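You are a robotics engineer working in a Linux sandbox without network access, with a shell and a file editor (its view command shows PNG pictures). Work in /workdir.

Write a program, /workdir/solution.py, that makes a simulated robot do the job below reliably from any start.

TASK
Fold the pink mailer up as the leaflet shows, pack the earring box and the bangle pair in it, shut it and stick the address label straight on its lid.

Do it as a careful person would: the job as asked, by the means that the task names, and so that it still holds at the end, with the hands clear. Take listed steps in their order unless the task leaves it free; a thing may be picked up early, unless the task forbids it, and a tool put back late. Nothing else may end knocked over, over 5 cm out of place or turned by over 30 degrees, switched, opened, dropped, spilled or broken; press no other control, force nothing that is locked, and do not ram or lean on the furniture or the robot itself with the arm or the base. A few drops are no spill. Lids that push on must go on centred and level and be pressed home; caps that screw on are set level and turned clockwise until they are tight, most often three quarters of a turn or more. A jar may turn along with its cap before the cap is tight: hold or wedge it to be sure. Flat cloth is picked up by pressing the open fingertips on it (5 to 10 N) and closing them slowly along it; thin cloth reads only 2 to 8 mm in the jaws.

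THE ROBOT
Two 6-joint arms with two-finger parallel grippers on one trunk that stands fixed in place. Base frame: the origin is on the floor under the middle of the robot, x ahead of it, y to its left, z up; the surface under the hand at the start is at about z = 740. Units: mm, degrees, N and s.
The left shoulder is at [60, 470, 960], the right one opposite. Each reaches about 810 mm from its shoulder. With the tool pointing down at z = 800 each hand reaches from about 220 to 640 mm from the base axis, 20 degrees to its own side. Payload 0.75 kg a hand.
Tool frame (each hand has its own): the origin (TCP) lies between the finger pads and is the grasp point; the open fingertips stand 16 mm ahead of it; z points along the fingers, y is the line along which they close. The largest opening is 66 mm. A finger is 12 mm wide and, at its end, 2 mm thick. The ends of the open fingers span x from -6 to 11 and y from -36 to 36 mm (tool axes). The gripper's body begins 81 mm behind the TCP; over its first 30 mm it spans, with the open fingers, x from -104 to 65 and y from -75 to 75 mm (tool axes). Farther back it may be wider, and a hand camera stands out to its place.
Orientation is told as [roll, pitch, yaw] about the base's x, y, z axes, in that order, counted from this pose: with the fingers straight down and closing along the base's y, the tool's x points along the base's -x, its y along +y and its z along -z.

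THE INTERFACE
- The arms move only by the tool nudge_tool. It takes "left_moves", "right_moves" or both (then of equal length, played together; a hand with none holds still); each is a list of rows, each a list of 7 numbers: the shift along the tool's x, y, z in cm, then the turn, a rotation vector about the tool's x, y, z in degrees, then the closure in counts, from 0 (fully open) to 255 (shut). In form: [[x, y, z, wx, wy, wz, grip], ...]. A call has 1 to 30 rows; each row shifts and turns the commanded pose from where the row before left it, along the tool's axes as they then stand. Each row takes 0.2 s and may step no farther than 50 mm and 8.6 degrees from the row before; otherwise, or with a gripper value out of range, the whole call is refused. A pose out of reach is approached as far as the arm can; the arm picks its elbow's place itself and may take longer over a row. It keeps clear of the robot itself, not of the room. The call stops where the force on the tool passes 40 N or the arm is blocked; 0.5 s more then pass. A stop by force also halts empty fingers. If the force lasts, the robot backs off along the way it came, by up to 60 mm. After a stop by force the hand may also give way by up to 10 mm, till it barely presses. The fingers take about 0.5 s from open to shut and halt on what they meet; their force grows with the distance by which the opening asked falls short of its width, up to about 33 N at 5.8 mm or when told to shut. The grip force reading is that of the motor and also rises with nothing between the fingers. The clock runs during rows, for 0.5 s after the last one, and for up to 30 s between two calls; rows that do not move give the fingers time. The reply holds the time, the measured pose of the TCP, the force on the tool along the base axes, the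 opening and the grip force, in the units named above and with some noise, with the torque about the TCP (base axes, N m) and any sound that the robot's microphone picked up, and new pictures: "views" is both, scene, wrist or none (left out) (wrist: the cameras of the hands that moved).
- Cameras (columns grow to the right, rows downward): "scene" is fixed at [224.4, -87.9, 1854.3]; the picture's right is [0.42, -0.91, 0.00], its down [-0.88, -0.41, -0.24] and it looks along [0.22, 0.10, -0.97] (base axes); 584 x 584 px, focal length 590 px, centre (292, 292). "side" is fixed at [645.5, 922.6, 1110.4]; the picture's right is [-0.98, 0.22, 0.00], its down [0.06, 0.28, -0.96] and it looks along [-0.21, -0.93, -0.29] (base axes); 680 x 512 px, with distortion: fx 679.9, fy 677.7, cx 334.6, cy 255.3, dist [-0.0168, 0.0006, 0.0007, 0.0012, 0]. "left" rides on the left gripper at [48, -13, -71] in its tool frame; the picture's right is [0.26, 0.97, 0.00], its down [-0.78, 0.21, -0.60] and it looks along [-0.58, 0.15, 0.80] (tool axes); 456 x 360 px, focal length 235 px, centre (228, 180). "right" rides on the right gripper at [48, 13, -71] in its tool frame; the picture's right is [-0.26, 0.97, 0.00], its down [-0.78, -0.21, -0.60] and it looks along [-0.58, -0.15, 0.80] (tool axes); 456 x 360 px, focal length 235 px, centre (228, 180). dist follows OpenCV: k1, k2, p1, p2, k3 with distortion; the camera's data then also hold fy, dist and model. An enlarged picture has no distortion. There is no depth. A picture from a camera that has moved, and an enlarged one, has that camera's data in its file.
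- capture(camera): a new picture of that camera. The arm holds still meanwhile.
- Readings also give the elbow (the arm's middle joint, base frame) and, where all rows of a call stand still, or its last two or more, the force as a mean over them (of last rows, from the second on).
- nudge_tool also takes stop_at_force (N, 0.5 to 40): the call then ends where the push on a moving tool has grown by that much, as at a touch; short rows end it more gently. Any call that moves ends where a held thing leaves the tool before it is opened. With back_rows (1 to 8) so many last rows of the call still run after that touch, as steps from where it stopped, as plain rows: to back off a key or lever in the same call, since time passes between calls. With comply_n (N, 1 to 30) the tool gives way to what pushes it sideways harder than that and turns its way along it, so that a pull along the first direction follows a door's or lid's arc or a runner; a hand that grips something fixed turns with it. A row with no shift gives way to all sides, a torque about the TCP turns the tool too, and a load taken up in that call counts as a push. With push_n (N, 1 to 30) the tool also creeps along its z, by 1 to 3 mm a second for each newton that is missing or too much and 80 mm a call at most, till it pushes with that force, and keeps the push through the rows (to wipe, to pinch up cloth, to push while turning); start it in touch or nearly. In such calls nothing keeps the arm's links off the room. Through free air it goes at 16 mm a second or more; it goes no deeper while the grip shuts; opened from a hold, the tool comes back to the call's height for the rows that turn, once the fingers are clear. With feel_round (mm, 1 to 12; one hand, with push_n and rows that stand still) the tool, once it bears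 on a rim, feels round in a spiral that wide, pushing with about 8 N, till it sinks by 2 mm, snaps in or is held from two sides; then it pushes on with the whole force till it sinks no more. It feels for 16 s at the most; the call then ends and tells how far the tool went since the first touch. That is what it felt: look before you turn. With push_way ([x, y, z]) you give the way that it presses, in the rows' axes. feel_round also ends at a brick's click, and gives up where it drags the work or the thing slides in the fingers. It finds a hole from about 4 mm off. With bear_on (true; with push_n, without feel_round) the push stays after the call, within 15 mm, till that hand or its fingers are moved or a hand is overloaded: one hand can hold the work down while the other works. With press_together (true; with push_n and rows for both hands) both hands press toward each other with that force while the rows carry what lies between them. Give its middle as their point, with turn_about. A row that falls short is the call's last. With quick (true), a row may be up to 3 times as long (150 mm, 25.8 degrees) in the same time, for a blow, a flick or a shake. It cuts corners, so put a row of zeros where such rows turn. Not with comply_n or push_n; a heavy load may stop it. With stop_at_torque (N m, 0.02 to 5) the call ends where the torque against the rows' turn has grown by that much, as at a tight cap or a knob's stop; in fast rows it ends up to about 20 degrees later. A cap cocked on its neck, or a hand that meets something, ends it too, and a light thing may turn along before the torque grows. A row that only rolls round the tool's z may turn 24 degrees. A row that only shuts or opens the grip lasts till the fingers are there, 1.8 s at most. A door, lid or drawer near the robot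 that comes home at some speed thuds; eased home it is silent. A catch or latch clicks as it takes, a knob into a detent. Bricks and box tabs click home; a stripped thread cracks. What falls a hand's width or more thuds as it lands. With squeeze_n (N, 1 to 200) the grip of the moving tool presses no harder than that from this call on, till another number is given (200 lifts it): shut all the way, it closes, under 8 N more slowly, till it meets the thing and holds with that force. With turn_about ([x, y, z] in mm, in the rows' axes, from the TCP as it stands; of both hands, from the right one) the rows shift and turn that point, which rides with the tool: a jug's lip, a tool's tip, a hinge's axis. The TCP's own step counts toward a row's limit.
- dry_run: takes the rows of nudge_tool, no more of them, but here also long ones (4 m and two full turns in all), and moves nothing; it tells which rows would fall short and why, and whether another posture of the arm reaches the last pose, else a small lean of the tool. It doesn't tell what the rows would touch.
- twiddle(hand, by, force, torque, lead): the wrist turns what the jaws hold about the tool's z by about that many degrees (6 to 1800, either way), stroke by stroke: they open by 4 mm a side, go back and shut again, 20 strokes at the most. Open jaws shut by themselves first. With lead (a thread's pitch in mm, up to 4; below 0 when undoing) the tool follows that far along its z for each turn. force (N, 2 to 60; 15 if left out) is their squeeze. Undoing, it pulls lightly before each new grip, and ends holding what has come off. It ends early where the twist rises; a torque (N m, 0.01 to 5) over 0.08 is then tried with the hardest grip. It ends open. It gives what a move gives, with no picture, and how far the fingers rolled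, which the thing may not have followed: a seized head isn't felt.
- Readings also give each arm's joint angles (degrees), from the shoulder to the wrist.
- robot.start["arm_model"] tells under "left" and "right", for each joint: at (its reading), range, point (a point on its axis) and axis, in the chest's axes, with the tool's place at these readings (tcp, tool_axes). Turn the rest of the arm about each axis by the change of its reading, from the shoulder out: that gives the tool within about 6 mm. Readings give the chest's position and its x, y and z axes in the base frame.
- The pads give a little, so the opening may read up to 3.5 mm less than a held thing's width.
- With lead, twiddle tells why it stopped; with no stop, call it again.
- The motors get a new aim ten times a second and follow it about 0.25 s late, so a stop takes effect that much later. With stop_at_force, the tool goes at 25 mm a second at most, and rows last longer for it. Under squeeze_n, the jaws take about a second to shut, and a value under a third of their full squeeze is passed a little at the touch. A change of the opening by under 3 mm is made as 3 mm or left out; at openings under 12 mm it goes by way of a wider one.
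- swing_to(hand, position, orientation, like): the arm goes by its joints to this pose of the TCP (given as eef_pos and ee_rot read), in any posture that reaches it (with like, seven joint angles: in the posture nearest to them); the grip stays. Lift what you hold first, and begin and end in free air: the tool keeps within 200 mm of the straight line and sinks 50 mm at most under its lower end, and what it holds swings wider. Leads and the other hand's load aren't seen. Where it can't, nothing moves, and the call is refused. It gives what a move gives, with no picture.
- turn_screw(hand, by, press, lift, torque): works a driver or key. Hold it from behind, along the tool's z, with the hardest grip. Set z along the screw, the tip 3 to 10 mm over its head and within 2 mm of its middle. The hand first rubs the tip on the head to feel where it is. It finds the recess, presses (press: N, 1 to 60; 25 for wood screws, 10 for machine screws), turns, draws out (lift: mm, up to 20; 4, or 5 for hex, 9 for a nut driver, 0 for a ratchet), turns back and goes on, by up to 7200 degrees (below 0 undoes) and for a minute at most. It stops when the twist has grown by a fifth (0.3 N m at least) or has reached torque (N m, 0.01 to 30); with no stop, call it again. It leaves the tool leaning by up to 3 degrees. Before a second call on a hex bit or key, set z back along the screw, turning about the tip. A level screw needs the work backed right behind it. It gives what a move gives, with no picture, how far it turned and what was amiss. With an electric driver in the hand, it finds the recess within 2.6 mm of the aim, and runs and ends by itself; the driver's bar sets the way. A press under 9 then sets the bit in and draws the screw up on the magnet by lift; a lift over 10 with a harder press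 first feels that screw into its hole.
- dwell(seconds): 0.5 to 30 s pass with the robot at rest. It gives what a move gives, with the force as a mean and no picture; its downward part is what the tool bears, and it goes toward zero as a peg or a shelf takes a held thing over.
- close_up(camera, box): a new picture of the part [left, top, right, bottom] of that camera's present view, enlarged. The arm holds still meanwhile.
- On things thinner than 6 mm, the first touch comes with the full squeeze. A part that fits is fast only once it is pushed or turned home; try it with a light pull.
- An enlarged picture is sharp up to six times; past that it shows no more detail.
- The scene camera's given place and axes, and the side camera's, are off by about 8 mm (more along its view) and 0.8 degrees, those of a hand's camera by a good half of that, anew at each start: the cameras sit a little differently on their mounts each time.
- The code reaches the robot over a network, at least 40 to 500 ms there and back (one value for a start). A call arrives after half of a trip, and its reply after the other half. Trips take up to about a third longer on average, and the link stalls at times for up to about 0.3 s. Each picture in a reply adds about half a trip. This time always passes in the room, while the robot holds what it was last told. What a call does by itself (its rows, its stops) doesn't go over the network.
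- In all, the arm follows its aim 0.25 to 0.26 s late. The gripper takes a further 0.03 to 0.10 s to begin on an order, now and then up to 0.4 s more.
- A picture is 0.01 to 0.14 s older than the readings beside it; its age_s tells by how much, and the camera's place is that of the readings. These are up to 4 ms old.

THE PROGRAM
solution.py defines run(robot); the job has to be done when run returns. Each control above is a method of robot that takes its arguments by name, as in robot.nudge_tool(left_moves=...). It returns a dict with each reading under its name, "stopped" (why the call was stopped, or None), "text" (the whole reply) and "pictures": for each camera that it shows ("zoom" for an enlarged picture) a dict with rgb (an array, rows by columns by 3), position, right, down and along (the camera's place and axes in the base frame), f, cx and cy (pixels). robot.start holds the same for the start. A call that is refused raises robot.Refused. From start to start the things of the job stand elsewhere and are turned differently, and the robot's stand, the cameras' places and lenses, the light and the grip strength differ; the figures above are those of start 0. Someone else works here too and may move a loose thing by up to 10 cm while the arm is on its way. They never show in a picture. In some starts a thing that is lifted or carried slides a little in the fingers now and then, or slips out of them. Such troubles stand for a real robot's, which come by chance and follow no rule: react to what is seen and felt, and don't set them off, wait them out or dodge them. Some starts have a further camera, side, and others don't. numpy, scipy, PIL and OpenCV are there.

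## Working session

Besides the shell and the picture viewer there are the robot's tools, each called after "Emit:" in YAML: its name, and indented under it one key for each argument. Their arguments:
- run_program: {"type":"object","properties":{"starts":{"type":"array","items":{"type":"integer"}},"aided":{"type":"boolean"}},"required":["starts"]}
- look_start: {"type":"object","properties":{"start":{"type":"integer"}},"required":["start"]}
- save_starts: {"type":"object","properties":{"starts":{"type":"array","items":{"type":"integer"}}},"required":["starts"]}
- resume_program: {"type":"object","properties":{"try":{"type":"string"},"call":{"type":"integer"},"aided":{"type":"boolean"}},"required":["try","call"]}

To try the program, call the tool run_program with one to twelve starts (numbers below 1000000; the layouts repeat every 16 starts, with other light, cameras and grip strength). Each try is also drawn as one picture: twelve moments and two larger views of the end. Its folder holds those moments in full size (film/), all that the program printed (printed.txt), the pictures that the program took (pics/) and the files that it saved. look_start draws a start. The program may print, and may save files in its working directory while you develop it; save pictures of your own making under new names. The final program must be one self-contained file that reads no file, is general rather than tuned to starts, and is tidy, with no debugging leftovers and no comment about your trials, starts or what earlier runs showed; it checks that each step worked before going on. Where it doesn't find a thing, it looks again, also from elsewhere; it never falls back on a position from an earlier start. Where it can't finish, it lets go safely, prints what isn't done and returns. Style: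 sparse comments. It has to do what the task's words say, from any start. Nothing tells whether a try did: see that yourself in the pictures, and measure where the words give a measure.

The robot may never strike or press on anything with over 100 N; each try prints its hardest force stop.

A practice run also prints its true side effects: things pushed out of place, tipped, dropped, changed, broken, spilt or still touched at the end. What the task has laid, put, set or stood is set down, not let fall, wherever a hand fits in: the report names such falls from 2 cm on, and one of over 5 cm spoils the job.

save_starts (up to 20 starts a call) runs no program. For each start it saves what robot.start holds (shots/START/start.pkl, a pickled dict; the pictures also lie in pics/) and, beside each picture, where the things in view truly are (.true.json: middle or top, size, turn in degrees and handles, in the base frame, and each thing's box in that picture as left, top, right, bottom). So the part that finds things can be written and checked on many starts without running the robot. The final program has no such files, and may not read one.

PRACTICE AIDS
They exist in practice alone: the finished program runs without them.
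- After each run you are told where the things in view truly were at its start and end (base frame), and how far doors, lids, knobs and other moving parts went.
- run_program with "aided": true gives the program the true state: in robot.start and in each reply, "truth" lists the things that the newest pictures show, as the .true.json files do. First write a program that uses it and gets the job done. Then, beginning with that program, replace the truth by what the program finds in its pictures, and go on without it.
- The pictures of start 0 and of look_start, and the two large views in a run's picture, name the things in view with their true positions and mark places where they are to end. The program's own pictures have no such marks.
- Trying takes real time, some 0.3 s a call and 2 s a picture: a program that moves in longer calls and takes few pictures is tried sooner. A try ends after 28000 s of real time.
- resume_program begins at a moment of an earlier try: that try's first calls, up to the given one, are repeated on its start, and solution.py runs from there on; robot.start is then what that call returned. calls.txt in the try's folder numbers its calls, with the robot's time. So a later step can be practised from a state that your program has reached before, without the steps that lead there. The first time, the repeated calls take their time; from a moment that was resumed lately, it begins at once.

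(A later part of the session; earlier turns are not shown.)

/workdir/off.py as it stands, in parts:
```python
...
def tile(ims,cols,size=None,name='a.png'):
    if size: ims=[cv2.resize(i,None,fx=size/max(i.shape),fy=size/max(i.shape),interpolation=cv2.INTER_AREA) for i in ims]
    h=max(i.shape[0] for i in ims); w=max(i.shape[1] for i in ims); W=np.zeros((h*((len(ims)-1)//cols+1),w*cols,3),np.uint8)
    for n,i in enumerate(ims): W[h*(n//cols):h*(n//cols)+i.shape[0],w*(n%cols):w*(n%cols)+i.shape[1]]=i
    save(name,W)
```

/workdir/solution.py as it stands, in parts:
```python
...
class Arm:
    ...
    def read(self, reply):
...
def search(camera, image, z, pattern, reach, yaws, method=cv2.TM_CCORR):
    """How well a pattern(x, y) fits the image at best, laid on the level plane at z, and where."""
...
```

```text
truly, at the end (base frame, mm): pink mailer middle [358.0, 104.0, 741.0], turned -91.0 degrees; earring box middle [366.0, 66.0, 752.0], turned -179.0 degrees; pink mailer inside top [362.0, 104.0, 743.0], turned -91.0 degrees; bangle pair middle [366.0, 137.0, 753.0], turned -153.0 degrees; address label middle [354.0, 83.0, 804.0], turned -91.0 degrees; order board middle [399.0, 382.0, 745.0], turned -133.0 degrees; pink mailer left wall top middle [359.0, 184.0, 805.0], turned to 81.5 degrees (shut 90.0, open 0.0); pink mailer left outer wall middle [359.0, 187.0, 773.0], turned to 89.6 degrees (shut 90.0, open 0.0); pink mailer left front ear middle [330.0, 184.0, 772.0], turned to 89.5 degrees (shut 90.0, open 0.0); pink mailer left inner wall middle [359.0, 180.0, 775.0], turned to 97.7 degrees (shut 90.0, open 0.0); pink mailer left back ear middle [387.0, 184.0, 771.0], turned to 89.5 degrees (shut 90.0, open 0.0); pink mailer left lid wing middle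 [360.0, 174.0, 779.0], turned to 93.8 degrees (shut 90.0, open 0.0); pink mailer lid middle [359.0, 104.0, 802.0], turned to 91.5 degrees (shut 90.0, open 0.0); pink mailer front wall middle [306.0, 104.0, 773.0], turned to 89.3 degrees (shut 90.0, open 0.0); pink mailer tuck flap middle [309.0, 104.0, 772.0], turned to 88.1 degrees (shut 90.0, open 0.0); pink mailer right wall top middle [357.0, 23.0, 805.0], turned to 85.9 degrees (shut 90.0, open 0.0)
truly, parts that move: pink mailer back wall turns from 90 (shut) to 0 (open) degrees: -0 at the start, -0 to 146.9 on the way, 91.1 at the end; pink mailer lid turns from 90 (shut) to 0 (open) degrees: -0 at the start, -1.5 to 91.5 on the way, 91.5 at the end; pink mailer right back ear turns from 90 (shut) to 0 (open) degrees: 0 at the start, -25.6 to 158.5 on the way, 89.5 at the end; pink mailer right lid wing turns from 90 (shut) to 0 (open) degrees: 0 at the start, -1.2 to 172 on the way, 93.8 at the end; pink mailer left inner wall turns from 90 (shut) to 0 (open) degrees: -0 at the start, -0 to 109.4 on the way, 97.7 at the end; pink mailer left back ear turns from 90 (shut) to 0 (open) degrees: 0 at the start, -41.3 to 158.4 on the way, 89.5 at the end; pink mailer left lid wing turns from 90 (shut) to 0 (open) degrees: 0 at the start, -13.3 to 168.6 on the way, 93.8 at the end; pink mailer tuck flap turns from 90 (shut) to 0 (open) degrees: -0 at the start, -0.7 to 124.7 on the way, 88.1 at the end
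The mailer is folded, packed, shut and labelled.

start 334: the program ran to its end; ended at 1054 s after 461 calls; force stops 0; side effects: none; picture: runs/072_start334/film.png
truly, at the start (base frame, mm): pink mailer middle [236.0, -1.0, 741.0], turned -97.0 degrees; earring box middle [434.0, 373.0, 760.0], turned -133.0 degrees; pink mailer inside top [240.0, -1.0, 743.0], turned -97.0 degrees; bangle pair middle [365.0, 452.0, 761.0], turned -139.0 degrees; address label middle [398.0, -256.0, 815.0], turned -89.0 degrees; pink mailer back wall middle [319.0, -11.0, 741.0], turned to -0.0 degrees (shut 90.0, open 0.0); pink mailer right back ear middle [305.0, -113.0, 741.0], turned to 0.0 degrees (shut 90.0, open 0.0); pink mailer right outer wall middle [222.0, -115.0, 741.0], turned to -0.0 degrees (shut 90.0, open 0.0); order board middle [398.0, 414.0, 745.0], turned -139.0 degrees; pink mailer right wall top middle [218.0, -149.0, 741.0], turned to -0.0 degrees (shut 90.0, open 0.0); pink mailer lid middle [400.0, -21.0, 741.0], turned to -0.0 degrees (shut 90.0, open 0.0); pink mailer right lid wing middle [388.0, -115.0, 741.0], turned to 0.0 degrees (shut 90.0, open 0.0); pink mailer left inner wall middle [259.0, 182.0, 741.0], turned to -0.0 degrees (shut 90.0, open 0.0); pink mailer front wall middle [154.0, 10.0, 741.0], turned to -0.0 degrees (shut 90.0, open 0.0); pink mailer right inner wall middle [214.0, -183.0, 741.0], turned to -0.0 degrees (shut 90.0, open 0.0); pink mailer left back ear middle [330.0, 91.0, 741.0], turned to 0.0 degrees (shut 90.0, open 0.0)
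truly, at the end (base frame, mm): pink mailer middle [359.0, 163.0, 741.0], turned -88.0 degrees; earring box middle [367.0, 122.0, 752.0], turned -173.0 degrees; pink mailer inside top [363.0, 163.0, 743.0], turned -88.0 degrees; bangle pair middle [365.0, 194.0, 753.0], turned -168.0 degrees; address label middle [363.0, 140.0, 804.0], turned -89.0 degrees; order board middle [398.0, 414.0, 745.0], turned -139.0 degrees; pink mailer left wall top middle [356.0, 243.0, 805.0], turned to 81.9 degrees (shut 90.0, open 0.0); pink mailer left outer wall middle [356.0, 246.0, 773.0], turned to 89.6 degrees (shut 90.0, open 0.0); pink mailer left inner wall middle [356.0, 239.0, 775.0], turned to 97.4 degrees (shut 90.0, open 0.0); pink mailer left back ear middle [384.0, 244.0, 771.0], turned to 89.5 degrees (shut 90.0, open 0.0); pink mailer left lid wing middle [358.0, 234.0, 779.0], turned to 91.3 degrees (shut 90.0, open 0.0); pink mailer right wall top middle [362.0, 83.0, 805.0], turned to 83.0 degrees (shut 90.0, open 0.0); pink mailer lid middle [359.0, 163.0, 802.0], turned to 91.5 degrees (shut 90.0, open 0.0); pink mailer right lid wing middle [363.0, 91.0, 779.0], turned to 91.0 degrees (shut 90.0, open 0.0); pink mailer right outer wall middle [362.0, 79.0, 773.0], turned to 89.6 degrees (shut 90.0, open 0.0); pink mailer right inner wall middle [362.0, 86.0, 775.0], turned to 96.3 degrees (shut 90.0, open 0.0)
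truly, parts that move: pink mailer back wall turns from 90 (shut) to 0 (open) degrees: -0 at the start, -0 to 146.7 on the way, 91.1 at the end; pink mailer right back ear turns from 90 (shut) to 0 (open) degrees: 0 at the start, -30.2 to 150.9 on the way, 89.5 at the end; pink mailer right outer wall turns from 90 (shut) to 0 (open) degrees: -0 at the start, -5 to 90.4 on the way, 89.6 at the end; pink mailer right wall top turns from 90 (shut) to 0 (open) degrees: -0 at the start, -0.3 to 99.5 on the way, 83 at the end; pink mailer lid turns from 90 (shut) to 0 (open) degrees: -0 at the start, -0.8 to 91.5 on the way, 91.5 at the end; pink mailer right lid wing turns from 90 (shut) to 0 (open) degrees: 0 at the start, -0.3 to 169.3 on the way, 91 at the end; pink mailer left inner wall turns from 90 (shut) to 0 (open) degrees: -0 at the start, -0 to 108.7 on the way, 97.4 at the end; pink mailer front wall turns from 90 (shut) to 0 (open) degrees: -0 at the start, -0.2 to 148.3 on the way, 89.3 at the end
The mailer is folded, packed, shut and labelled.

start 335: the program ran to its end; ended at 1162 s after 493 calls; force stops 0; side effects: none; picture: runs/072_start335/film.png
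truly, at the start (base frame, mm): pink mailer middle [382.0, -136.0, 741.0], turned -109.0 degrees; earring box middle [479.0, 177.0, 760.0], turned -115.0 degrees; pink mailer inside top [386.0, -137.0, 743.0], turned -109.0 degrees; bangle pair middle [388.0, 230.0, 761.0], turned -121.0 degrees; address label middle [429.0, -462.0, 815.0], turned -115.0 degrees; pink mailer right back ear middle [427.0, -259.0, 741.0], turned to 0.0 degrees (shut 90.0, open 0.0); pink mailer right wall top middle [334.0, -278.0, 741.0], turned to -0.0 degrees (shut 90.0, open 0.0); pink mailer right inner wall middle [323.0, -310.0, 741.0], turned to -0.0 degrees (shut 90.0, open 0.0); pink mailer right outer wall middle [345.0, -245.0, 741.0], turned to -0.0 degrees (shut 90.0, open 0.0); pink mailer right lid wing middle [507.0, -278.0, 741.0], turned to 0.0 degrees (shut 90.0, open 0.0); pink mailer left front ear middle [338.0, -12.0, 741.0], turned to -0.0 degrees (shut 90.0, open 0.0); label feeder middle [473.0, -482.0, 777.0], turned -115.0 degrees; pink mailer left inner wall middle [441.0, 39.0, 741.0], turned to -0.0 degrees (shut 90.0, open 0.0); pink mailer left wall top middle [430.0, 6.0, 741.0], turned to -0.0 degrees (shut 90.0, open 0.0); pink mailer back wall middle [461.0, -162.0, 741.0], turned to -0.0 degrees (shut 90.0, open 0.0); pink mailer left outer wall middle [419.0, -27.0, 741.0], turned to -0.0 degrees (shut 90.0, open 0.0)
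truly, at the end (base frame, mm): pink mailer middle [372.0, 18.0, 741.0], turned -89.0 degrees; earring box middle [383.0, -21.0, 752.0], turned -86.0 degrees; pink mailer inside top [376.0, 18.0, 743.0], turned -89.0 degrees; bangle pair middle [378.0, 50.0, 753.0], turned -118.0 degrees; address label middle [374.0, -8.0, 804.0], turned -89.0 degrees; order board middle [431.0, 205.0, 745.0], turned -121.0 degrees; pink mailer left wall top middle [371.0, 99.0, 805.0], turned to 82.2 degrees (shut 90.0, open 0.0); pink mailer left front ear middle [341.0, 98.0, 772.0], turned to 89.5 degrees (shut 90.0, open 0.0); pink mailer left outer wall middle [371.0, 102.0, 773.0], turned to 89.6 degrees (shut 90.0, open 0.0); pink mailer left inner wall middle [371.0, 95.0, 775.0], turned to 97.1 degrees (shut 90.0, open 0.0); pink mailer left lid wing middle [372.0, 89.0, 779.0], turned to 93.5 degrees (shut 90.0, open 0.0); pink mailer left back ear middle [399.0, 99.0, 771.0], turned to 89.5 degrees (shut 90.0, open 0.0); pink mailer right wall top middle [373.0, -62.0, 805.0], turned to 81.8 degrees (shut 90.0, open 0.0)
truly, parts that move: pink mailer right back ear turns from 90 (shut) to 0 (open) degrees: 0 at the start, -28.8 to 158.6 on the way, 89.5 at the end; pink mailer right wall top turns from 90 (shut) to 0 (open) degrees: -0 at the start, -0.5 to 99.7 on the way, 81.8 at the end; pink mailer right inner wall turns from 90 (shut) to 0 (open) degrees: -0 at the start, -0.2 to 109.4 on the way, 97.5 at the end; pink mailer right outer wall turns from 90 (shut) to 0 (open) degrees: -0 at the start, -6.2 to 90.5 on the way, 89.6 at the end; pink mailer right lid wing turns from 90 (shut) to 0 (open) degrees: 0 at the start, -0.2 to 172 on the way, 92.6 at the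 end; pink mailer left front ear turns from 90 (shut) to 0 (open) degrees: -0 at the start, -44.1 to 157.8 on the way, 89.5 at the end; pink mailer left inner wall turns from 90 (shut) to 0 (open) degrees: -0 at the start, -0 to 108.1 on the way, 97.1 at the end; pink mailer left wall top turns from 90 (shut) to 0 (open) degrees: -0 at the start, -0.1 to 99 on the way, 82.2 at the end
The mailer is folded, packed, shut and labelled.

start 336: the program ran to its end; ended at 1138 s after 465 calls; force stops 0; side effects: none; picture: runs/072_start336/film.png
truly, at the start (base frame, mm): pink mailer middle [354.0, 76.0, 741.0], turned -108.0 degrees; earring box middle [540.0, 393.0, 760.0], turned 6.0 degrees; pink mailer inside top [357.0, 74.0, 743.0], turned -108.0 degrees; bangle pair middle [540.0, 288.0, 761.0], turned 0.0 degrees; address label middle [378.0, -346.0, 815.0], turned -68.0 degrees; pink mailer left front ear middle [308.0, 198.0, 741.0], turned to -0.0 degrees (shut 90.0, open 0.0); pink mailer left wall top middle [400.0, 218.0, 741.0], turned to -0.0 degrees (shut 90.0, open 0.0); pink mailer left outer wall middle [389.0, 185.0, 741.0], turned to -0.0 degrees (shut 90.0, open 0.0); pink mailer left inner wall middle [411.0, 250.0, 741.0], turned to -0.0 degrees (shut 90.0, open 0.0); pink mailer left back ear middle [463.0, 148.0, 741.0], turned to 0.0 degrees (shut 90.0, open 0.0); pink mailer front wall middle [275.0, 101.0, 741.0], turned to 0.0 degrees (shut 90.0, open 0.0); pink mailer right wall top middle [307.0, -67.0, 741.0], turned to -0.0 degrees (shut 90.0, open 0.0); pink mailer right inner wall middle [296.0, -99.0, 741.0], turned to -0.0 degrees (shut 90.0, open 0.0); pink mailer right outer wall middle [318.0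, -34.0, 741.0], turned to -0.0 degrees (shut 90.0, open 0.0); pink mailer right front ear middle [244.0, 4.0, 741.0], turned to -0.0 degrees (shut 90.0, open 0.0); pink mailer back wall middle [433.0, 50.0, 741.0], turned to -0.0 degrees (shut 90.0, open 0.0)
truly, at the end (base frame, mm): pink mailer middle [364.0, 107.0, 741.0], turned -89.0 degrees; earring box middle [381.0, 68.0, 752.0], turned -82.0 degrees; pink mailer inside top [368.0, 107.0, 743.0], turned -89.0 degrees; bangle pair middle [370.0, 143.0, 753.0], turned -58.0 degrees; address label middle [365.0, 84.0, 804.0], turned -89.0 degrees; order board middle [539.0, 338.0, 745.0], turned 0.0 degrees; pink mailer left wall top middle [363.0, 187.0, 805.0], turned to 83.6 degrees (shut 90.0, open 0.0); pink mailer left outer wall middle [363.0, 190.0, 773.0], turned to 89.6 degrees (shut 90.0, open 0.0); pink mailer left front ear middle [334.0, 186.0, 772.0], turned to 89.4 degrees (shut 90.0, open 0.0); pink mailer left inner wall middle [363.0, 183.0, 775.0], turned to 95.7 degrees (shut 90.0, open 0.0); pink mailer left lid wing middle [365.0, 178.0, 779.0], turned to 92.4 degrees (shut 90.0, open 0.0); pink mailer left back ear middle [391.0, 187.0, 771.0], turned to 89.5 degrees (shut 90.0, open 0.0); pink mailer lid middle [365.0, 107.0, 802.0], turned to 91.5 degrees (shut 90.0, open 0.0); pink mailer right wall top middle [366.0, 26.0, 805.0], turned to 83.9 degrees (shut 90.0, open 0.0); pink mailer front wall middle [313.0, 106.0, 773.0], turned to 89.3 degrees (shut 90.0, open 0.0); pink mailer tuck flap middle [316.0, 106.0, 772.0], turned to 88.1 degrees (shut 90.0, open 0.0)
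truly, parts that move: pink mailer left front ear turns from 90 (shut) to 0 (open) degrees: -0 at the start, -43.6 to 155.8 on the way, 89.4 at the end; pink mailer left wall top turns from 90 (shut) to 0 (open) degrees: -0 at the start, -0.4 to 98 on the way, 83.6 at the end; pink mailer left outer wall turns from 90 (shut) to 0 (open) degrees: -0 at the start, -0.1 to 90.4 on the way, 89.6 at the end; pink mailer left inner wall turns from 90 (shut) to 0 (open) degrees: -0 at the start, -0 to 101.2 on the way, 95.7 at the end; pink mailer left back ear turns from 90 (shut) to 0 (open) degrees: 0 at the start, -39 to 157.8 on the way, 89.5 at the end; pink mailer front wall turns from 90 (shut) to 0 (open) degrees: 0 at the start, 0 to 148.3 on the way, 89.3 at the end; pink mailer right wall top turns from 90 (shut) to 0 (open) degrees: -0 at the start, -0.7 to 99.6 on the way, 83.9 at the end; pink mailer right inner wall turns from 90 (shut) to 0 (open) degrees: -0 at the start, -0 to 100.2 on the way, 95.4 at the end
The mailer is folded, packed, shut and labelled.

start 337: the program ran to its end; ended at 1062 s after 443 calls; force stops 0; side effects: none; picture: runs/072_start337/film.png
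truly, at the start (base frame, mm): pink mailer middle [290.0, 32.0, 741.0], turned -78.0 degrees; earring box middle [358.0, 451.0, 760.0], turned -30.0 degrees; pink mailer inside top [294.0, 33.0, 743.0], turned -78.0 degrees; bangle pair middle [297.0, 365.0, 761.0], turned -36.0 degrees; address label middle [396.0, -325.0, 815.0], turned -67.0 degrees; pink mailer right back ear middle [392.0, -51.0, 741.0], turned to 0.0 degrees (shut 90.0, open 0.0); pink mailer right outer wall middle [315.0, -81.0, 741.0], turned to -0.0 degrees (shut 90.0, open 0.0); pink mailer back wall middle [371.0, 50.0, 741.0], turned to -0.0 degrees (shut 90.0, open 0.0); pink mailer right wall top middle [322.0, -115.0, 741.0], turned to -0.0 degrees (shut 90.0, open 0.0); pink mailer right inner wall middle [330.0, -148.0, 741.0], turned to -0.0 degrees (shut 90.0, open 0.0); pink mailer right lid wing middle [471.0, -26.0, 741.0], turned to 0.0 degrees (shut 90.0, open 0.0); pink mailer right front ear middle [232.0, -86.0, 741.0], turned to -0.0 degrees (shut 90.0, open 0.0); pink mailer lid middle [451.0, 67.0, 741.0], turned to -0.0 degrees (shut 90.0, open 0.0); pink mailer front wall middle [209.0, 14.0, 741.0], turned to 0.0 degrees (shut 90.0, open 0.0); pink mailer left back ear middle [348.0, 149.0, 741.0], turned to 0.0 degrees (shut 90.0, open 0.0); pink mailer left outer wall middle [265.0, 144.0, 741.0], turned to -0.0 degrees (shut 90.0, open 0.0)
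truly, at the end (base frame, mm): pink mailer middle [358.0, 131.0, 741.0], turned -90.0 degrees; earring box middle [371.0, 93.0, 752.0], turned -88.0 degrees; pink mailer inside top [362.0, 131.0, 743.0], turned -90.0 degrees; bangle pair middle [367.0, 161.0, 753.0], turned -94.0 degrees; address label middle [363.0, 107.0, 804.0], turned -91.0 degrees; order board middle [326.0, 406.0, 745.0], turned -36.0 degrees; pink mailer left wall top middle [358.0, 211.0, 805.0], turned to 82.5 degrees (shut 90.0, open 0.0); pink mailer left outer wall middle [358.0, 214.0, 773.0], turned to 89.6 degrees (shut 90.0, open 0.0); pink mailer left front ear middle [329.0, 211.0, 772.0], turned to 89.5 degrees (shut 90.0, open 0.0); pink mailer left inner wall middle [358.0, 207.0, 775.0], turned to 96.8 degrees (shut 90.0, open 0.0); pink mailer left back ear middle [387.0, 211.0, 771.0], turned to 89.5 degrees (shut 90.0, open 0.0); pink mailer left lid wing middle [360.0, 201.0, 779.0], turned to 93.9 degrees (shut 90.0, open 0.0); pink mailer right wall top middle [358.0, 51.0, 805.0], turned to 83.6 degrees (shut 90.0, open 0.0); pink mailer lid middle [358.0, 131.0, 802.0], turned to 91.5 degrees (shut 90.0, open 0.0); pink mailer front wall middle [306.0, 131.0, 773.0], turned to 89.2 degrees (shut 90.0, open 0.0); pink mailer tuck flap middle [309.0, 131.0, 772.0], turned to 88.1 degrees (shut 90.0, open 0.0)
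truly, parts that move: pink mailer right back ear turns from 90 (shut) to 0 (open) degrees: 0 at the start, -26.6 to 160.9 on the way, 89.5 at the end; pink mailer right outer wall turns from 90 (shut) to 0 (open) degrees: -0 at the start, -4.1 to 90.1 on the way, 89.6 at the end; pink mailer back wall turns from 90 (shut) to 0 (open) degrees: -0 at the start, -0 to 146.3 on the way, 91.2 at the end; pink mailer right wall top turns from 90 (shut) to 0 (open) degrees: -0 at the start, -0.5 to 98.1 on the way, 83.6 at the end; pink mailer right inner wall turns from 90 (shut) to 0 (open) degrees: -0 at the start, -0 to 101.7 on the way, 95.7 at the end; pink mailer right lid wing turns from 90 (shut) to 0 (open) degrees: 0 at the start, 0 to 171.1 on the way, 91.9 at the end; pink mailer right front ear turns from 90 (shut) to 0 (open) degrees: -0 at the start, -27.2 to 162.8 on the way, 89.5 at the end; pink mailer lid turns from 90 (shut) to 0 (open) degrees: -0 at the start, -1.4 to 91.5 on the way, 91.5 at the end
The mailer is folded, packed, shut and labelled.

start 338: the program ran to its end; ended at 1137 s after 496 calls; force stops 0; side effects: none; picture: runs/072_start338/film.png
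truly, at the start (base frame, mm): pink mailer middle [357.0, 43.0, 741.0], turned -62.0 degrees; earring box middle [422.0, 333.0, 760.0], turned 138.0 degrees; pink mailer inside top [361.0, 45.0, 743.0], turned -62.0 degrees; bangle pair middle [500.0, 403.0, 761.0], turned 132.0 degrees; address label middle [389.0, -361.0, 815.0], turned -53.0 degrees; pink mailer left back ear middle [381.0, 172.0, 741.0], turned to 0.0 degrees (shut 90.0, open 0.0); pink mailer left lid wing middle [458.0, 204.0, 741.0], turned to 0.0 degrees (shut 90.0, open 0.0); pink mailer front wall middle [285.0, 4.0, 741.0], turned to 0.0 degrees (shut 90.0, open 0.0); order board middle [463.0, 369.0, 745.0], turned 132.0 degrees; pink mailer right front ear middle [334.0, -86.0, 741.0], turned to -0.0 degrees (shut 90.0, open 0.0); pink mailer left inner wall middle [271.0, 205.0, 741.0], turned to -0.0 degrees (shut 90.0, open 0.0); pink mailer left wall top middle [287.0, 175.0, 741.0], turned to -0.0 degrees (shut 90.0, open 0.0); pink mailer left outer wall middle [303.0, 145.0, 741.0], turned to -0.0 degrees (shut 90.0, open 0.0); pink mailer right outer wall middle [412.0, -58.0, 741.0], turned to -0.0 degrees (shut 90.0, open 0.0); pink mailer left front ear middle [237.0, 95.0, 741.0], turned to -0.0 degrees (shut 90.0, open 0.0); pink mailer right wall top middle [428.0, -89.0, 741.0], turned to -0.0 degrees (shut 90.0, open 0.0)
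truly, at the end (base frame, mm): pink mailer middle [350.0, 113.0, 741.0], turned -89.0 degrees; earring box middle [362.0, 77.0, 752.0], turned 5.0 degrees; pink mailer inside top [354.0, 113.0, 743.0], turned -89.0 degrees; bangle pair middle [359.0, 149.0, 753.0], turned 86.0 degrees; address label middle [356.0, 90.0, 804.0], turned -88.0 degrees; order board middle [463.0, 369.0, 745.0], turned 132.0 degrees; pink mailer left wall top middle [348.0, 193.0, 805.0], turned to 83.7 degrees (shut 90.0, open 0.0); pink mailer left outer wall middle [348.0, 196.0, 773.0], turned to 89.6 degrees (shut 90.0, open 0.0); pink mailer left front ear middle [319.0, 192.0, 772.0], turned to 89.4 degrees (shut 90.0, open 0.0); pink mailer left inner wall middle [348.0, 189.0, 775.0], turned to 95.6 degrees (shut 90.0, open 0.0); pink mailer left back ear middle [377.0, 194.0, 771.0], turned to 89.5 degrees (shut 90.0, open 0.0); pink mailer left lid wing middle [350.0, 184.0, 779.0], turned to 92.7 degrees (shut 90.0, open 0.0); pink mailer right wall top middle [353.0, 33.0, 805.0], turned to 81.3 degrees (shut 90.0, open 0.0); pink mailer lid middle [351.0, 113.0, 802.0], turned to 91.5 degrees (shut 90.0, open 0.0); pink mailer front wall middle [299.0, 111.0, 773.0], turned to 89.3 degrees (shut 90.0, open 0.0); pink mailer tuck flap middle [302.0, 112.0, 772.0], turned to 88.1 degrees (shut 90.0, open 0.0)
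truly, parts that move: pink mailer left back ear turns from 90 (shut) to 0 (open) degrees: 0 at the start, -37.9 to 157.2 on the way, 89.5 at the end; pink mailer left lid wing turns from 90 (shut) to 0 (open) degrees: 0 at the start, -14.4 to 172 on the way, 92.7 at the end; pink mailer front wall turns from 90 (shut) to 0 (open) degrees: 0 at the start, -0.5 to 147 on the way, 89.3 at the end; pink mailer right front ear turns from 90 (shut) to 0 (open) degrees: -0 at the start, -24.5 to 158.7 on the way, 89.5 at the end; pink mailer left inner wall turns from 90 (shut) to 0 (open) degrees: -0 at the start, -0.6 to 105.8 on the way, 95.6 at the end; pink mailer left wall top turns from 90 (shut) to 0 (open) degrees: -0 at the start, -0.6 to 97.9 on the way, 83.7 at the end; pink mailer left outer wall turns from 90 (shut) to 0 (open) degrees: -0 at the start, -0.1 to 89.9 on the way, 89.6 at the end; pink mailer right outer wall turns from 90 (shut) to 0 (open) degrees: -0 at the start, -8.8 to 90.1 on the way, 89.6 at the end
The mailer is folded, packed, shut and labelled.

start 339: the program ran to its end; ended at 1170 s after 475 calls; force stops 0; side effects: none; picture: runs/072_start339/film.png
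truly, at the start (base frame, mm): pink mailer middle [362.0, 34.0, 741.0], turned -92.0 degrees; earring box middle [585.0, 383.0, 760.0], turned -49.0 degrees; pink mailer inside top [366.0, 33.0, 743.0], turned -92.0 degrees; bangle pair middle [499.0, 322.0, 761.0], turned -55.0 degrees; address label middle [447.0, -332.0, 815.0], turned -85.0 degrees; pink mailer right front ear middle [277.0, -66.0, 741.0], turned to -0.0 degrees (shut 90.0, open 0.0); pink mailer right outer wall middle [358.0, -81.0, 741.0], turned to -0.0 degrees (shut 90.0, open 0.0); pink mailer front wall middle [279.0, 37.0, 741.0], turned to 0.0 degrees (shut 90.0, open 0.0); pink mailer right wall top middle [356.0, -116.0, 741.0], turned to -0.0 degrees (shut 90.0, open 0.0); pink mailer right inner wall middle [355.0, -150.0, 741.0], turned to -0.0 degrees (shut 90.0, open 0.0); pink mailer left inner wall middle [369.0, 217.0, 741.0], turned to -0.0 degrees (shut 90.0, open 0.0); pink mailer left wall top middle [368.0, 183.0, 741.0], turned to -0.0 degrees (shut 90.0, open 0.0); pink mailer left outer wall middle [366.0, 148.0, 741.0], turned to -0.0 degrees (shut 90.0, open 0.0); pink mailer right back ear middle [440.0, -72.0, 741.0], turned to 0.0 degrees (shut 90.0, open 0.0); pink mailer left back ear middle [447.0, 133.0, 741.0], turned to 0.0 degrees (shut 90.0, open 0.0); pink mailer left front ear middle [284.0, 139.0, 741.0], turned to -0.0 degrees (shut 90.0, open 0.0)
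truly, at the end (base frame, mm): pink mailer middle [370.0, 91.0, 741.0], turned -91.0 degrees; earring box middle [376.0, 55.0, 752.0], turned -90.0 degrees; pink mailer inside top [374.0, 91.0, 743.0], turned -91.0 degrees; bangle pair middle [377.0, 128.0, 753.0], turned -68.0 degrees; address label middle [372.0, 66.0, 804.0], turned -91.0 degrees; order board middle [540.0, 351.0, 745.0], turned -55.0 degrees; pink mailer left wall top middle [371.0, 171.0, 805.0], turned to 81.8 degrees (shut 90.0, open 0.0); pink mailer left front ear middle [342.0, 171.0, 772.0], turned to 89.5 degrees (shut 90.0, open 0.0); pink mailer left outer wall middle [371.0, 174.0, 773.0], turned to 89.6 degrees (shut 90.0, open 0.0); pink mailer left inner wall middle [371.0, 167.0, 775.0], turned to 97.5 degrees (shut 90.0, open 0.0); pink mailer left lid wing middle [373.0, 162.0, 779.0], turned to 92.3 degrees (shut 90.0, open 0.0); pink mailer left back ear middle [400.0, 171.0, 771.0], turned to 89.5 degrees (shut 90.0, open 0.0); pink mailer lid middle [371.0, 91.0, 802.0], turned to 91.5 degrees (shut 90.0, open 0.0); pink mailer front wall middle [318.0, 91.0, 773.0], turned to 89.3 degrees (shut 90.0, open 0.0); pink mailer tuck flap middle [321.0, 91.0, 772.0], turned to 88.1 degrees (shut 90.0, open 0.0); pink mailer right wall top middle [369.0, 11.0, 805.0], turned to 86.3 degrees (shut 90.0, open 0.0)
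truly, parts that move: pink mailer right front ear turns from 90 (shut) to 0 (open) degrees: -0 at the start, -22 to 158.9 on the way, 89.4 at the end; pink mailer right outer wall turns from 90 (shut) to 0 (open) degrees: -0 at the start, -6.5 to 90.5 on the way, 89.6 at the end; pink mailer front wall turns from 90 (shut) to 0 (open) degrees: 0 at the start, 0 to 146.1 on the way, 89.3 at the end; pink mailer right wall top turns from 90 (shut) to 0 (open) degrees: -0 at the start, -0.3 to 99.4 on the way, 86.3 at the end; pink mailer right inner wall turns from 90 (shut) to 0 (open) degrees: -0 at the start, -0 to 99.1 on the way, 93 at the end; pink mailer left inner wall turns from 90 (shut) to 0 (open) degrees: -0 at the start, -0 to 108.6 on the way, 97.5 at the end; pink mailer left wall top turns from 90 (shut) to 0 (open) degrees: -0 at the start, -0.3 to 97.8 on the way, 81.8 at the end; pink mailer left outer wall turns from 90 (shut) to 0 (open) degrees: -0 at the start, -0.1 to 89.9 on the way, 89.6 at the end
The mailer is folded, packed, shut and labelled.
```

```bash
cd /workdir; ls runs/072_start335 runs/072_start335/film; python3 - <<'E'
from PIL import Image
import glob
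im=Image.open('runs/072_start335/film.png'); print(im.size)
for f in sorted(glob.glob('runs/072_start335/film/*')): print(f, Image.open(f).size if f.endswith('png') else '')
E
```

```text
runs/072_start335:
calls.txt
film
film.png
pics
printed.txt
solution.py

runs/072_start335/film:
00_0s.png
01_35s.png
02_73s.png
03_115s.png
04_180s.png
05_267s.png
06_428s.png
07_601s.png
08_743s.png
09_870s.png
10_1033s.png
11_1162s.png
(1280, 1000)
runs/072_start335/film/00_0s.png (640, 400)
runs/072_start335/film/01_35s.png (640, 400)
runs/072_start335/film/02_73s.png (640, 400)
runs/072_start335/film/03_115s.png (640, 400)
runs/072_start335/film/04_180s.png (640, 400)
runs/072_start335/film/05_267s.png (640, 400)
runs/072_start335/film/06_428s.png (640, 400)
runs/072_start335/film/07_601s.png (640, 400)
runs/072_start335/film/08_743s.png (640, 400)
runs/072_start335/film/09_870s.png (640, 400)
runs/072_start335/film/10_1033s.png (640, 400)
runs/072_start335/film/11_1162s.png (640, 400)
```

View /workdir/runs/072_start335/film.png

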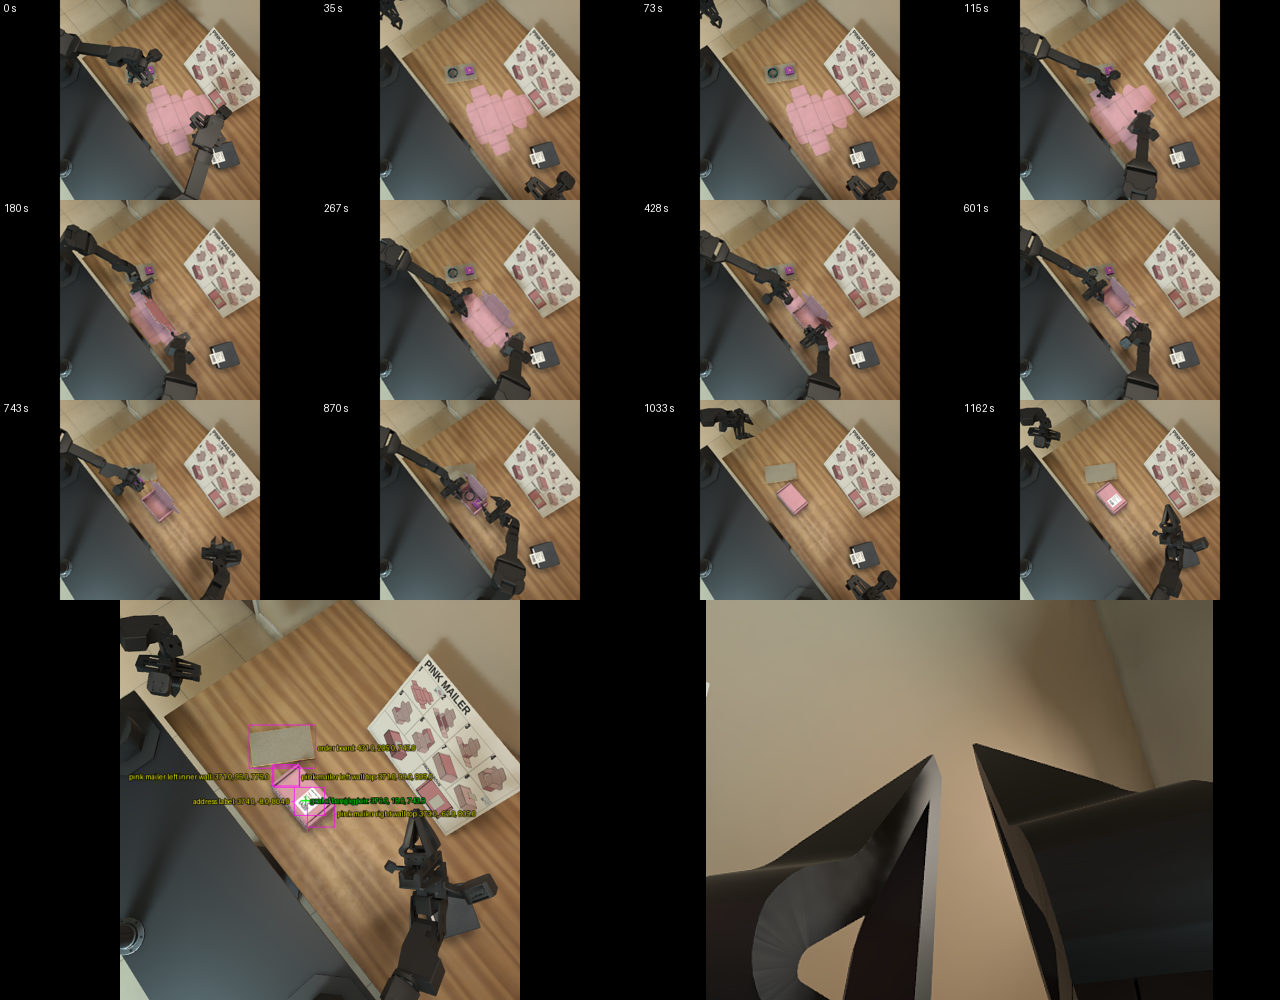

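```bash
cd /workdir && python3 - <<'E'
from off import *
ims=[]
for s in range(328,340):
    fs=sorted(glob.glob(f'runs/072_start{s}/pics/*.png'))
    im=np.array(Image.open(fs[-2]).convert('RGB')); h=im.shape[0]
    im=np.array(Image.open(fs[-1]).convert('RGB')).copy()
    cv2.putText(im,str(s),(8,36),0,1.2,(255,255,0),3); ims.append(im)
tile(ims,4,320)
E
```

```text
(no output)
```

View /workdir/a.png

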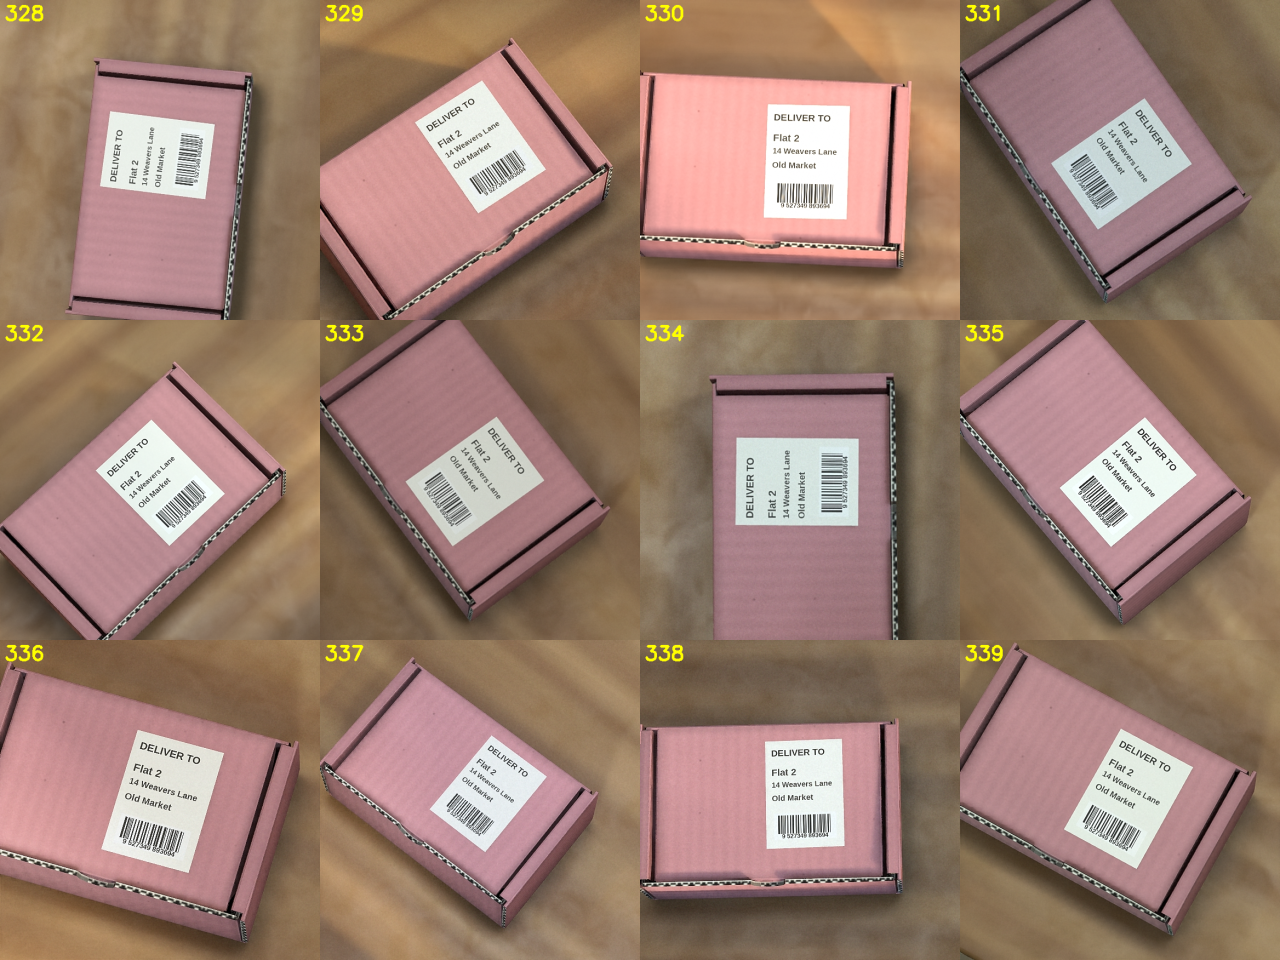

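```bash
cd /workdir && cmp solution.py old/solution_072.py && python3 - <<'E'
import ast,re,collections
src=open('solution.py').read(); t=ast.parse(src)
words=collections.Counter(re.findall(r'[A-Za-z_]\w*',src))
defs=[n.name for n in ast.walk(t) if isinstance(n,(ast.FunctionDef,ast.ClassDef))]+[x.id for n in t.body if isinstance(n,ast.Assign) for tg in n.targets for x in ast.walk(tg) if isinstance(x,ast.Name)]+[a.asname or a.name for n in t.body if isinstance(n,(ast.Import,ast.ImportFrom)) for a in n.names]
print('unused:',[d for d in defs if words[d]<2])
for f in ast.walk(t):
    if isinstance(f,ast.FunctionDef):
        st={x.id for x in ast.walk(f) if isinstance(x,ast.Name) and isinstance(x.ctx,ast.Store)}|{a.arg for a in f.args.args}
        ld={x.id for x in ast.walk(f) if isinstance(x,ast.Name) and isinstance(x.ctx,ast.Load)}
        u=st-ld-{'_','self'}
        if u: print(f.name,u)
print([l for l in src.splitlines() if re.search(r'open\(|truth|pickle|print\(|imwrite|\.save|TODO|trial',l)])
print([l.strip() for l in src.splitlines() if '#' in l])
print(max(map(len,src.splitlines())))
E
```

```text
unused: ['run']
['            print(f"Stopped, because {trouble}. Not done: {\'; \'.join(name for name, *_ in steps[k:])}.")', '    print("The mailer is folded, packed, shut and labelled.")']
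['# ---------------------------------------------------------------- the arms', "# ---------------------------------------------------------------- the mailer's shape", '# ---------------------------------------------------------------- seeing the mailer', '# ---------------------------------------------------------------- seeing the goods and the label', '# ---------------------------------------------------------------- the hands at the mailer', "# For an ear's angle: how steeply the fingers point down, how far to the back, and at what height they push.", '# ---------------------------------------------------------------- the job', '# ---- looking', '# ---- folding', '# ---- packing', '# ---- shutting and labelling']
136
```

Emit:
run_program:
  starts: [340,341,342,343,4004,4005,4006,4007,51215,70009,123456,999999]

```text
start 340: the program ran to its end; ended at 1144 s after 477 calls; force stops 0; side effects: none; picture: runs/073_start340/film.png
truly, at the start (base frame, mm): pink mailer middle [250.0, -43.0, 741.0], turned -66.0 degrees; earring box middle [342.0, 339.0, 760.0], turned 7.0 degrees; pink mailer inside top [254.0, -41.0, 743.0], turned -66.0 degrees; bangle pair middle [344.0, 234.0, 761.0], turned 1.0 degrees; address label middle [310.0, -379.0, 815.0], turned -73.0 degrees; pink mailer right back ear middle [367.0, -103.0, 741.0], turned to 0.0 degrees (shut 90.0, open 0.0); pink mailer right outer wall middle [297.0, -148.0, 741.0], turned to -0.0 degrees (shut 90.0, open 0.0); pink mailer right wall top middle [312.0, -180.0, 741.0], turned to -0.0 degrees (shut 90.0, open 0.0); pink mailer left lid wing middle [361.0, 111.0, 741.0], turned to 0.0 degrees (shut 90.0, open 0.0); pink mailer left back ear middle [283.0, 84.0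, 741.0], turned to 0.0 degrees (shut 90.0, open 0.0); pink mailer right inner wall middle [326.0, -211.0, 741.0], turned to -0.0 degrees (shut 90.0, open 0.0); pink mailer back wall middle [326.0, -9.0, 741.0], turned to -0.0 degrees (shut 90.0, open 0.0); pink mailer right lid wing middle [439.0, -63.0, 741.0], turned to 0.0 degrees (shut 90.0, open 0.0); pink mailer right front ear middle [218.0, -170.0, 741.0], turned to -0.0 degrees (shut 90.0, open 0.0); pink mailer lid middle [400.0, 24.0, 741.0], turned to -0.0 degrees (shut 90.0, open 0.0); pink mailer left wall top middle [189.0, 94.0, 741.0], turned to -0.0 degrees (shut 90.0, open 0.0)
truly, at the end (base frame, mm): pink mailer middle [358.0, 64.0, 741.0], turned -89.0 degrees; earring box middle [371.0, 25.0, 752.0], turned -86.0 degrees; pink mailer inside top [362.0, 64.0, 743.0], turned -89.0 degrees; bangle pair middle [364.0, 95.0, 753.0], turned -27.0 degrees; address label middle [359.0, 44.0, 804.0], turned -88.0 degrees; order board middle [343.0, 284.0, 745.0], turned 1.0 degrees; pink mailer left wall top middle [357.0, 144.0, 805.0], turned to 85.0 degrees (shut 90.0, open 0.0); pink mailer left front ear middle [327.0, 143.0, 772.0], turned to 89.4 degrees (shut 90.0, open 0.0); pink mailer left outer wall middle [356.0, 147.0, 773.0], turned to 89.6 degrees (shut 90.0, open 0.0); pink mailer left inner wall middle [357.0, 140.0, 774.0], turned to 94.4 degrees (shut 90.0, open 0.0); pink mailer left lid wing middle [358.0, 135.0, 779.0], turned to 92.9 degrees (shut 90.0, open 0.0); pink mailer left back ear middle [385.0, 144.0, 771.0], turned to 89.5 degrees (shut 90.0, open 0.0); pink mailer lid middle [359.0, 64.0, 802.0], turned to 91.5 degrees (shut 90.0, open 0.0); pink mailer front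 wall middle [306.0, 63.0, 773.0], turned to 89.2 degrees (shut 90.0, open 0.0); pink mailer tuck flap middle [309.0, 63.0, 772.0], turned to 88.1 degrees (shut 90.0, open 0.0); pink mailer right wall top middle [360.0, -17.0, 805.0], turned to 87.9 degrees (shut 90.0, open 0.0)
truly, parts that move: pink mailer right back ear turns from 90 (shut) to 0 (open) degrees: 0 at the start, -30.9 to 152.4 on the way, 89.5 at the end; pink mailer right outer wall turns from 90 (shut) to 0 (open) degrees: -0 at the start, -9.3 to 90.4 on the way, 89.6 at the end; pink mailer right wall top turns from 90 (shut) to 0 (open) degrees: -0 at the start, -0.7 to 99.4 on the way, 87.9 at the end; pink mailer left lid wing turns from 90 (shut) to 0 (open) degrees: 0 at the start, -7 to 172 on the way, 92.9 at the end; pink mailer left back ear turns from 90 (shut) to 0 (open) degrees: 0 at the start, -39.9 to 161.9 on the way, 89.5 at the end; pink mailer right inner wall turns from 90 (shut) to 0 (open) degrees: -0 at the start, -0.8 to 109.8 on the way, 91.4 at the end; pink mailer back wall turns from 90 (shut) to 0 (open) degrees: -0 at the start, -0.1 to 146.9 on the way, 91.2 at the end; pink mailer right lid wing turns from 90 (shut) to 0 (open) degrees: 0 at the start, -2.6 to 171.2 on the way, 92.3 at the end
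The mailer is folded, packed, shut and labelled.

start 341: the program ran to its end; ended at 1193 s after 458 calls; force stops 0; side effects: none; picture: runs/073_start341/film.png
truly, at the start (base frame, mm): pink mailer middle [293.0, -3.0, 741.0], turned -112.0 degrees; earring box middle [311.0, 377.0, 760.0], turned 159.0 degrees; pink mailer inside top [297.0, -5.0, 743.0], turned -112.0 degrees; bangle pair middle [360.0, 470.0, 761.0], turned 153.0 degrees; address label middle [336.0, -276.0, 815.0], turned -105.0 degrees; order board middle [337.0, 426.0, 745.0], turned 153.0 degrees; pink mailer left inner wall middle [363.0, 167.0, 741.0], turned to -0.0 degrees (shut 90.0, open 0.0); pink mailer right outer wall middle [249.0, -110.0, 741.0], turned to -0.0 degrees (shut 90.0, open 0.0); pink mailer back wall middle [370.0, -35.0, 741.0], turned to -0.0 degrees (shut 90.0, open 0.0); pink mailer right back ear middle [330.0, -129.0, 741.0], turned to 0.0 degrees (shut 90.0, open 0.0); pink mailer front wall middle [217.0, 28.0, 741.0], turned to 0.0 degrees (shut 90.0, open 0.0); pink mailer right front ear middle [179.0, -67.0, 741.0], turned to -0.0 degrees (shut 90.0, open 0.0); pink mailer right wall top middle [236.0, -142.0, 741.0], turned to -0.0 degrees (shut 90.0, open 0.0); pink mailer left wall top middle [350.0, 135.0, 741.0], turned to -0.0 degrees (shut 90.0, open 0.0); pink mailer right inner wall middle [223.0, -173.0, 741.0], turned to -0.0 degrees (shut 90.0, open 0.0); pink mailer left outer wall middle [337.0, 103.0, 741.0], turned to -0.0 degrees (shut 90.0, open 0.0)
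truly, at the end (base frame, mm): pink mailer middle [361.0, 141.0, 741.0], turned -92.0 degrees; earring box middle [369.0, 104.0, 752.0], turned 93.0 degrees; pink mailer inside top [365.0, 141.0, 743.0], turned -92.0 degrees; bangle pair middle [368.0, 173.0, 753.0], turned 119.0 degrees; address label middle [359.0, 120.0, 804.0], turned -94.0 degrees; order board middle [336.0, 426.0, 745.0], turned 153.0 degrees; pink mailer left wall top middle [364.0, 222.0, 805.0], turned to 83.6 degrees (shut 90.0, open 0.0); pink mailer left outer wall middle [365.0, 225.0, 773.0], turned to 89.6 degrees (shut 90.0, open 0.0); pink mailer left front ear middle [335.0, 223.0, 772.0], turned to 89.5 degrees (shut 90.0, open 0.0); pink mailer left inner wall middle [364.0, 218.0, 775.0], turned to 95.7 degrees (shut 90.0, open 0.0); pink mailer left back ear middle [393.0, 220.0, 771.0], turned to 89.5 degrees (shut 90.0, open 0.0); pink mailer left lid wing middle [366.0, 212.0, 779.0], turned to 94.2 degrees (shut 90.0, open 0.0); pink mailer right wall top middle [358.0, 61.0, 805.0], turned to 81.3 degrees (shut 90.0, open 0.0); pink mailer lid middle [362.0, 141.0, 802.0], turned to 91.5 degrees (shut 90.0, open 0.0); pink mailer front wall middle [309.0, 143.0, 773.0], turned to 89.3 degrees (shut 90.0, open 0.0); pink mailer tuck flap middle [312.0, 143.0, 772.0], turned to 88.1 degrees (shut 90.0, open 0.0)
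truly, parts that move: pink mailer left inner wall turns from 90 (shut) to 0 (open) degrees: -0 at the start, -0 to 108.2 on the way, 95.7 at the end; pink mailer right outer wall turns from 90 (shut) to 0 (open) degrees: -0 at the start, -6.6 to 90.4 on the way, 89.6 at the end; pink mailer back wall turns from 90 (shut) to 0 (open) degrees: -0 at the start, -0 to 146.7 on the way, 91.1 at the end; pink mailer right back ear turns from 90 (shut) to 0 (open) degrees: 0 at the start, -29.9 to 159.5 on the way, 89.5 at the end; pink mailer front wall turns from 90 (shut) to 0 (open) degrees: 0 at the start, 0 to 148.6 on the way, 89.3 at the end; pink mailer right front ear turns from 90 (shut) to 0 (open) degrees: -0 at the start, -37.2 to 159 on the way, 89.5 at the end; pink mailer right wall top turns from 90 (shut) to 0 (open) degrees: -0 at the start, -0.3 to 99.2 on the way, 81.3 at the end; pink mailer left wall top turns from 90 (shut) to 0 (open) degrees: -0 at the start, -0.4 to 98.8 on the way, 83.6 at the end
The mailer is folded, packed, shut and labelled.

start 342: the program ran to its end; ended at 1050 s after 468 calls; force stops 0; side effects: none; picture: runs/073_start342/film.png
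truly, at the start (base frame, mm): pink mailer middle [260.0, -39.0, 741.0], turned -106.0 degrees; earring box middle [307.0, 321.0, 760.0], turned 67.0 degrees; pink mailer inside top [264.0, -40.0, 743.0], turned -106.0 degrees; bangle pair middle [399.0, 270.0, 761.0], turned 61.0 degrees; address label middle [345.0, -370.0, 815.0], turned -74.0 degrees; pink mailer left inner wall middle [309.0, 138.0, 741.0], turned to -0.0 degrees (shut 90.0, open 0.0); pink mailer left wall top middle [300.0, 106.0, 741.0], turned to -0.0 degrees (shut 90.0, open 0.0); pink mailer left outer wall middle [291.0, 72.0, 741.0], turned to -0.0 degrees (shut 90.0, open 0.0); pink mailer left back ear middle [366.0, 38.0, 741.0], turned to 0.0 degrees (shut 90.0, open 0.0); pink mailer left front ear middle [209.0, 82.0, 741.0], turned to -0.0 degrees (shut 90.0, open 0.0); order board middle [355.0, 294.0, 745.0], turned 61.0 degrees; pink mailer right back ear middle [311.0, -159.0, 741.0], turned to 0.0 degrees (shut 90.0, open 0.0); pink mailer back wall middle [340.0, -61.0, 741.0], turned to -0.0 degrees (shut 90.0, open 0.0); pink mailer left lid wing middle [444.0, 9.0, 741.0], turned to 0.0 degrees (shut 90.0, open 0.0); pink mailer right lid wing middle [392.0, -174.0, 741.0], turned to 0.0 degrees (shut 90.0, open 0.0); pink mailer right outer wall middle [229.0, -149.0, 741.0], turned to -0.0 degrees (shut 90.0, open 0.0)
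truly, at the end (base frame, mm): pink mailer middle [359.0, 80.0, 741.0], turned -90.0 degrees; earring box middle [369.0, 45.0, 752.0], turned 1.0 degrees; pink mailer inside top [363.0, 80.0, 743.0], turned -90.0 degrees; bangle pair middle [364.0, 117.0, 753.0], turned 77.0 degrees; address label middle [358.0, 58.0, 804.0], turned -91.0 degrees; order board middle [356.0, 294.0, 745.0], turned 61.0 degrees; pink mailer left wall top middle [359.0, 160.0, 805.0], turned to 81.4 degrees (shut 90.0, open 0.0); pink mailer left outer wall middle [359.0, 163.0, 773.0], turned to 89.6 degrees (shut 90.0, open 0.0); pink mailer left front ear middle [330.0, 160.0, 772.0], turned to 89.5 degrees (shut 90.0, open 0.0); pink mailer left inner wall middle [359.0, 156.0, 775.0], turned to 97.9 degrees (shut 90.0, open 0.0); pink mailer left lid wing middle [361.0, 151.0, 779.0], turned to 92.5 degrees (shut 90.0, open 0.0); pink mailer left back ear middle [388.0, 160.0, 771.0], turned to 89.5 degrees (shut 90.0, open 0.0); pink mailer right wall top middle [359.0, 0.0, 805.0], turned to 84.6 degrees (shut 90.0, open 0.0); pink mailer lid middle [359.0, 80.0, 802.0], turned to 91.5 degrees (shut 90.0, open 0.0); pink mailer front wall middle [307.0, 80.0, 773.0], turned to 89.3 degrees (shut 90.0, open 0.0); pink mailer tuck flap middle [310.0, 80.0, 772.0], turned to 88.1 degrees (shut 90.0, open 0.0)
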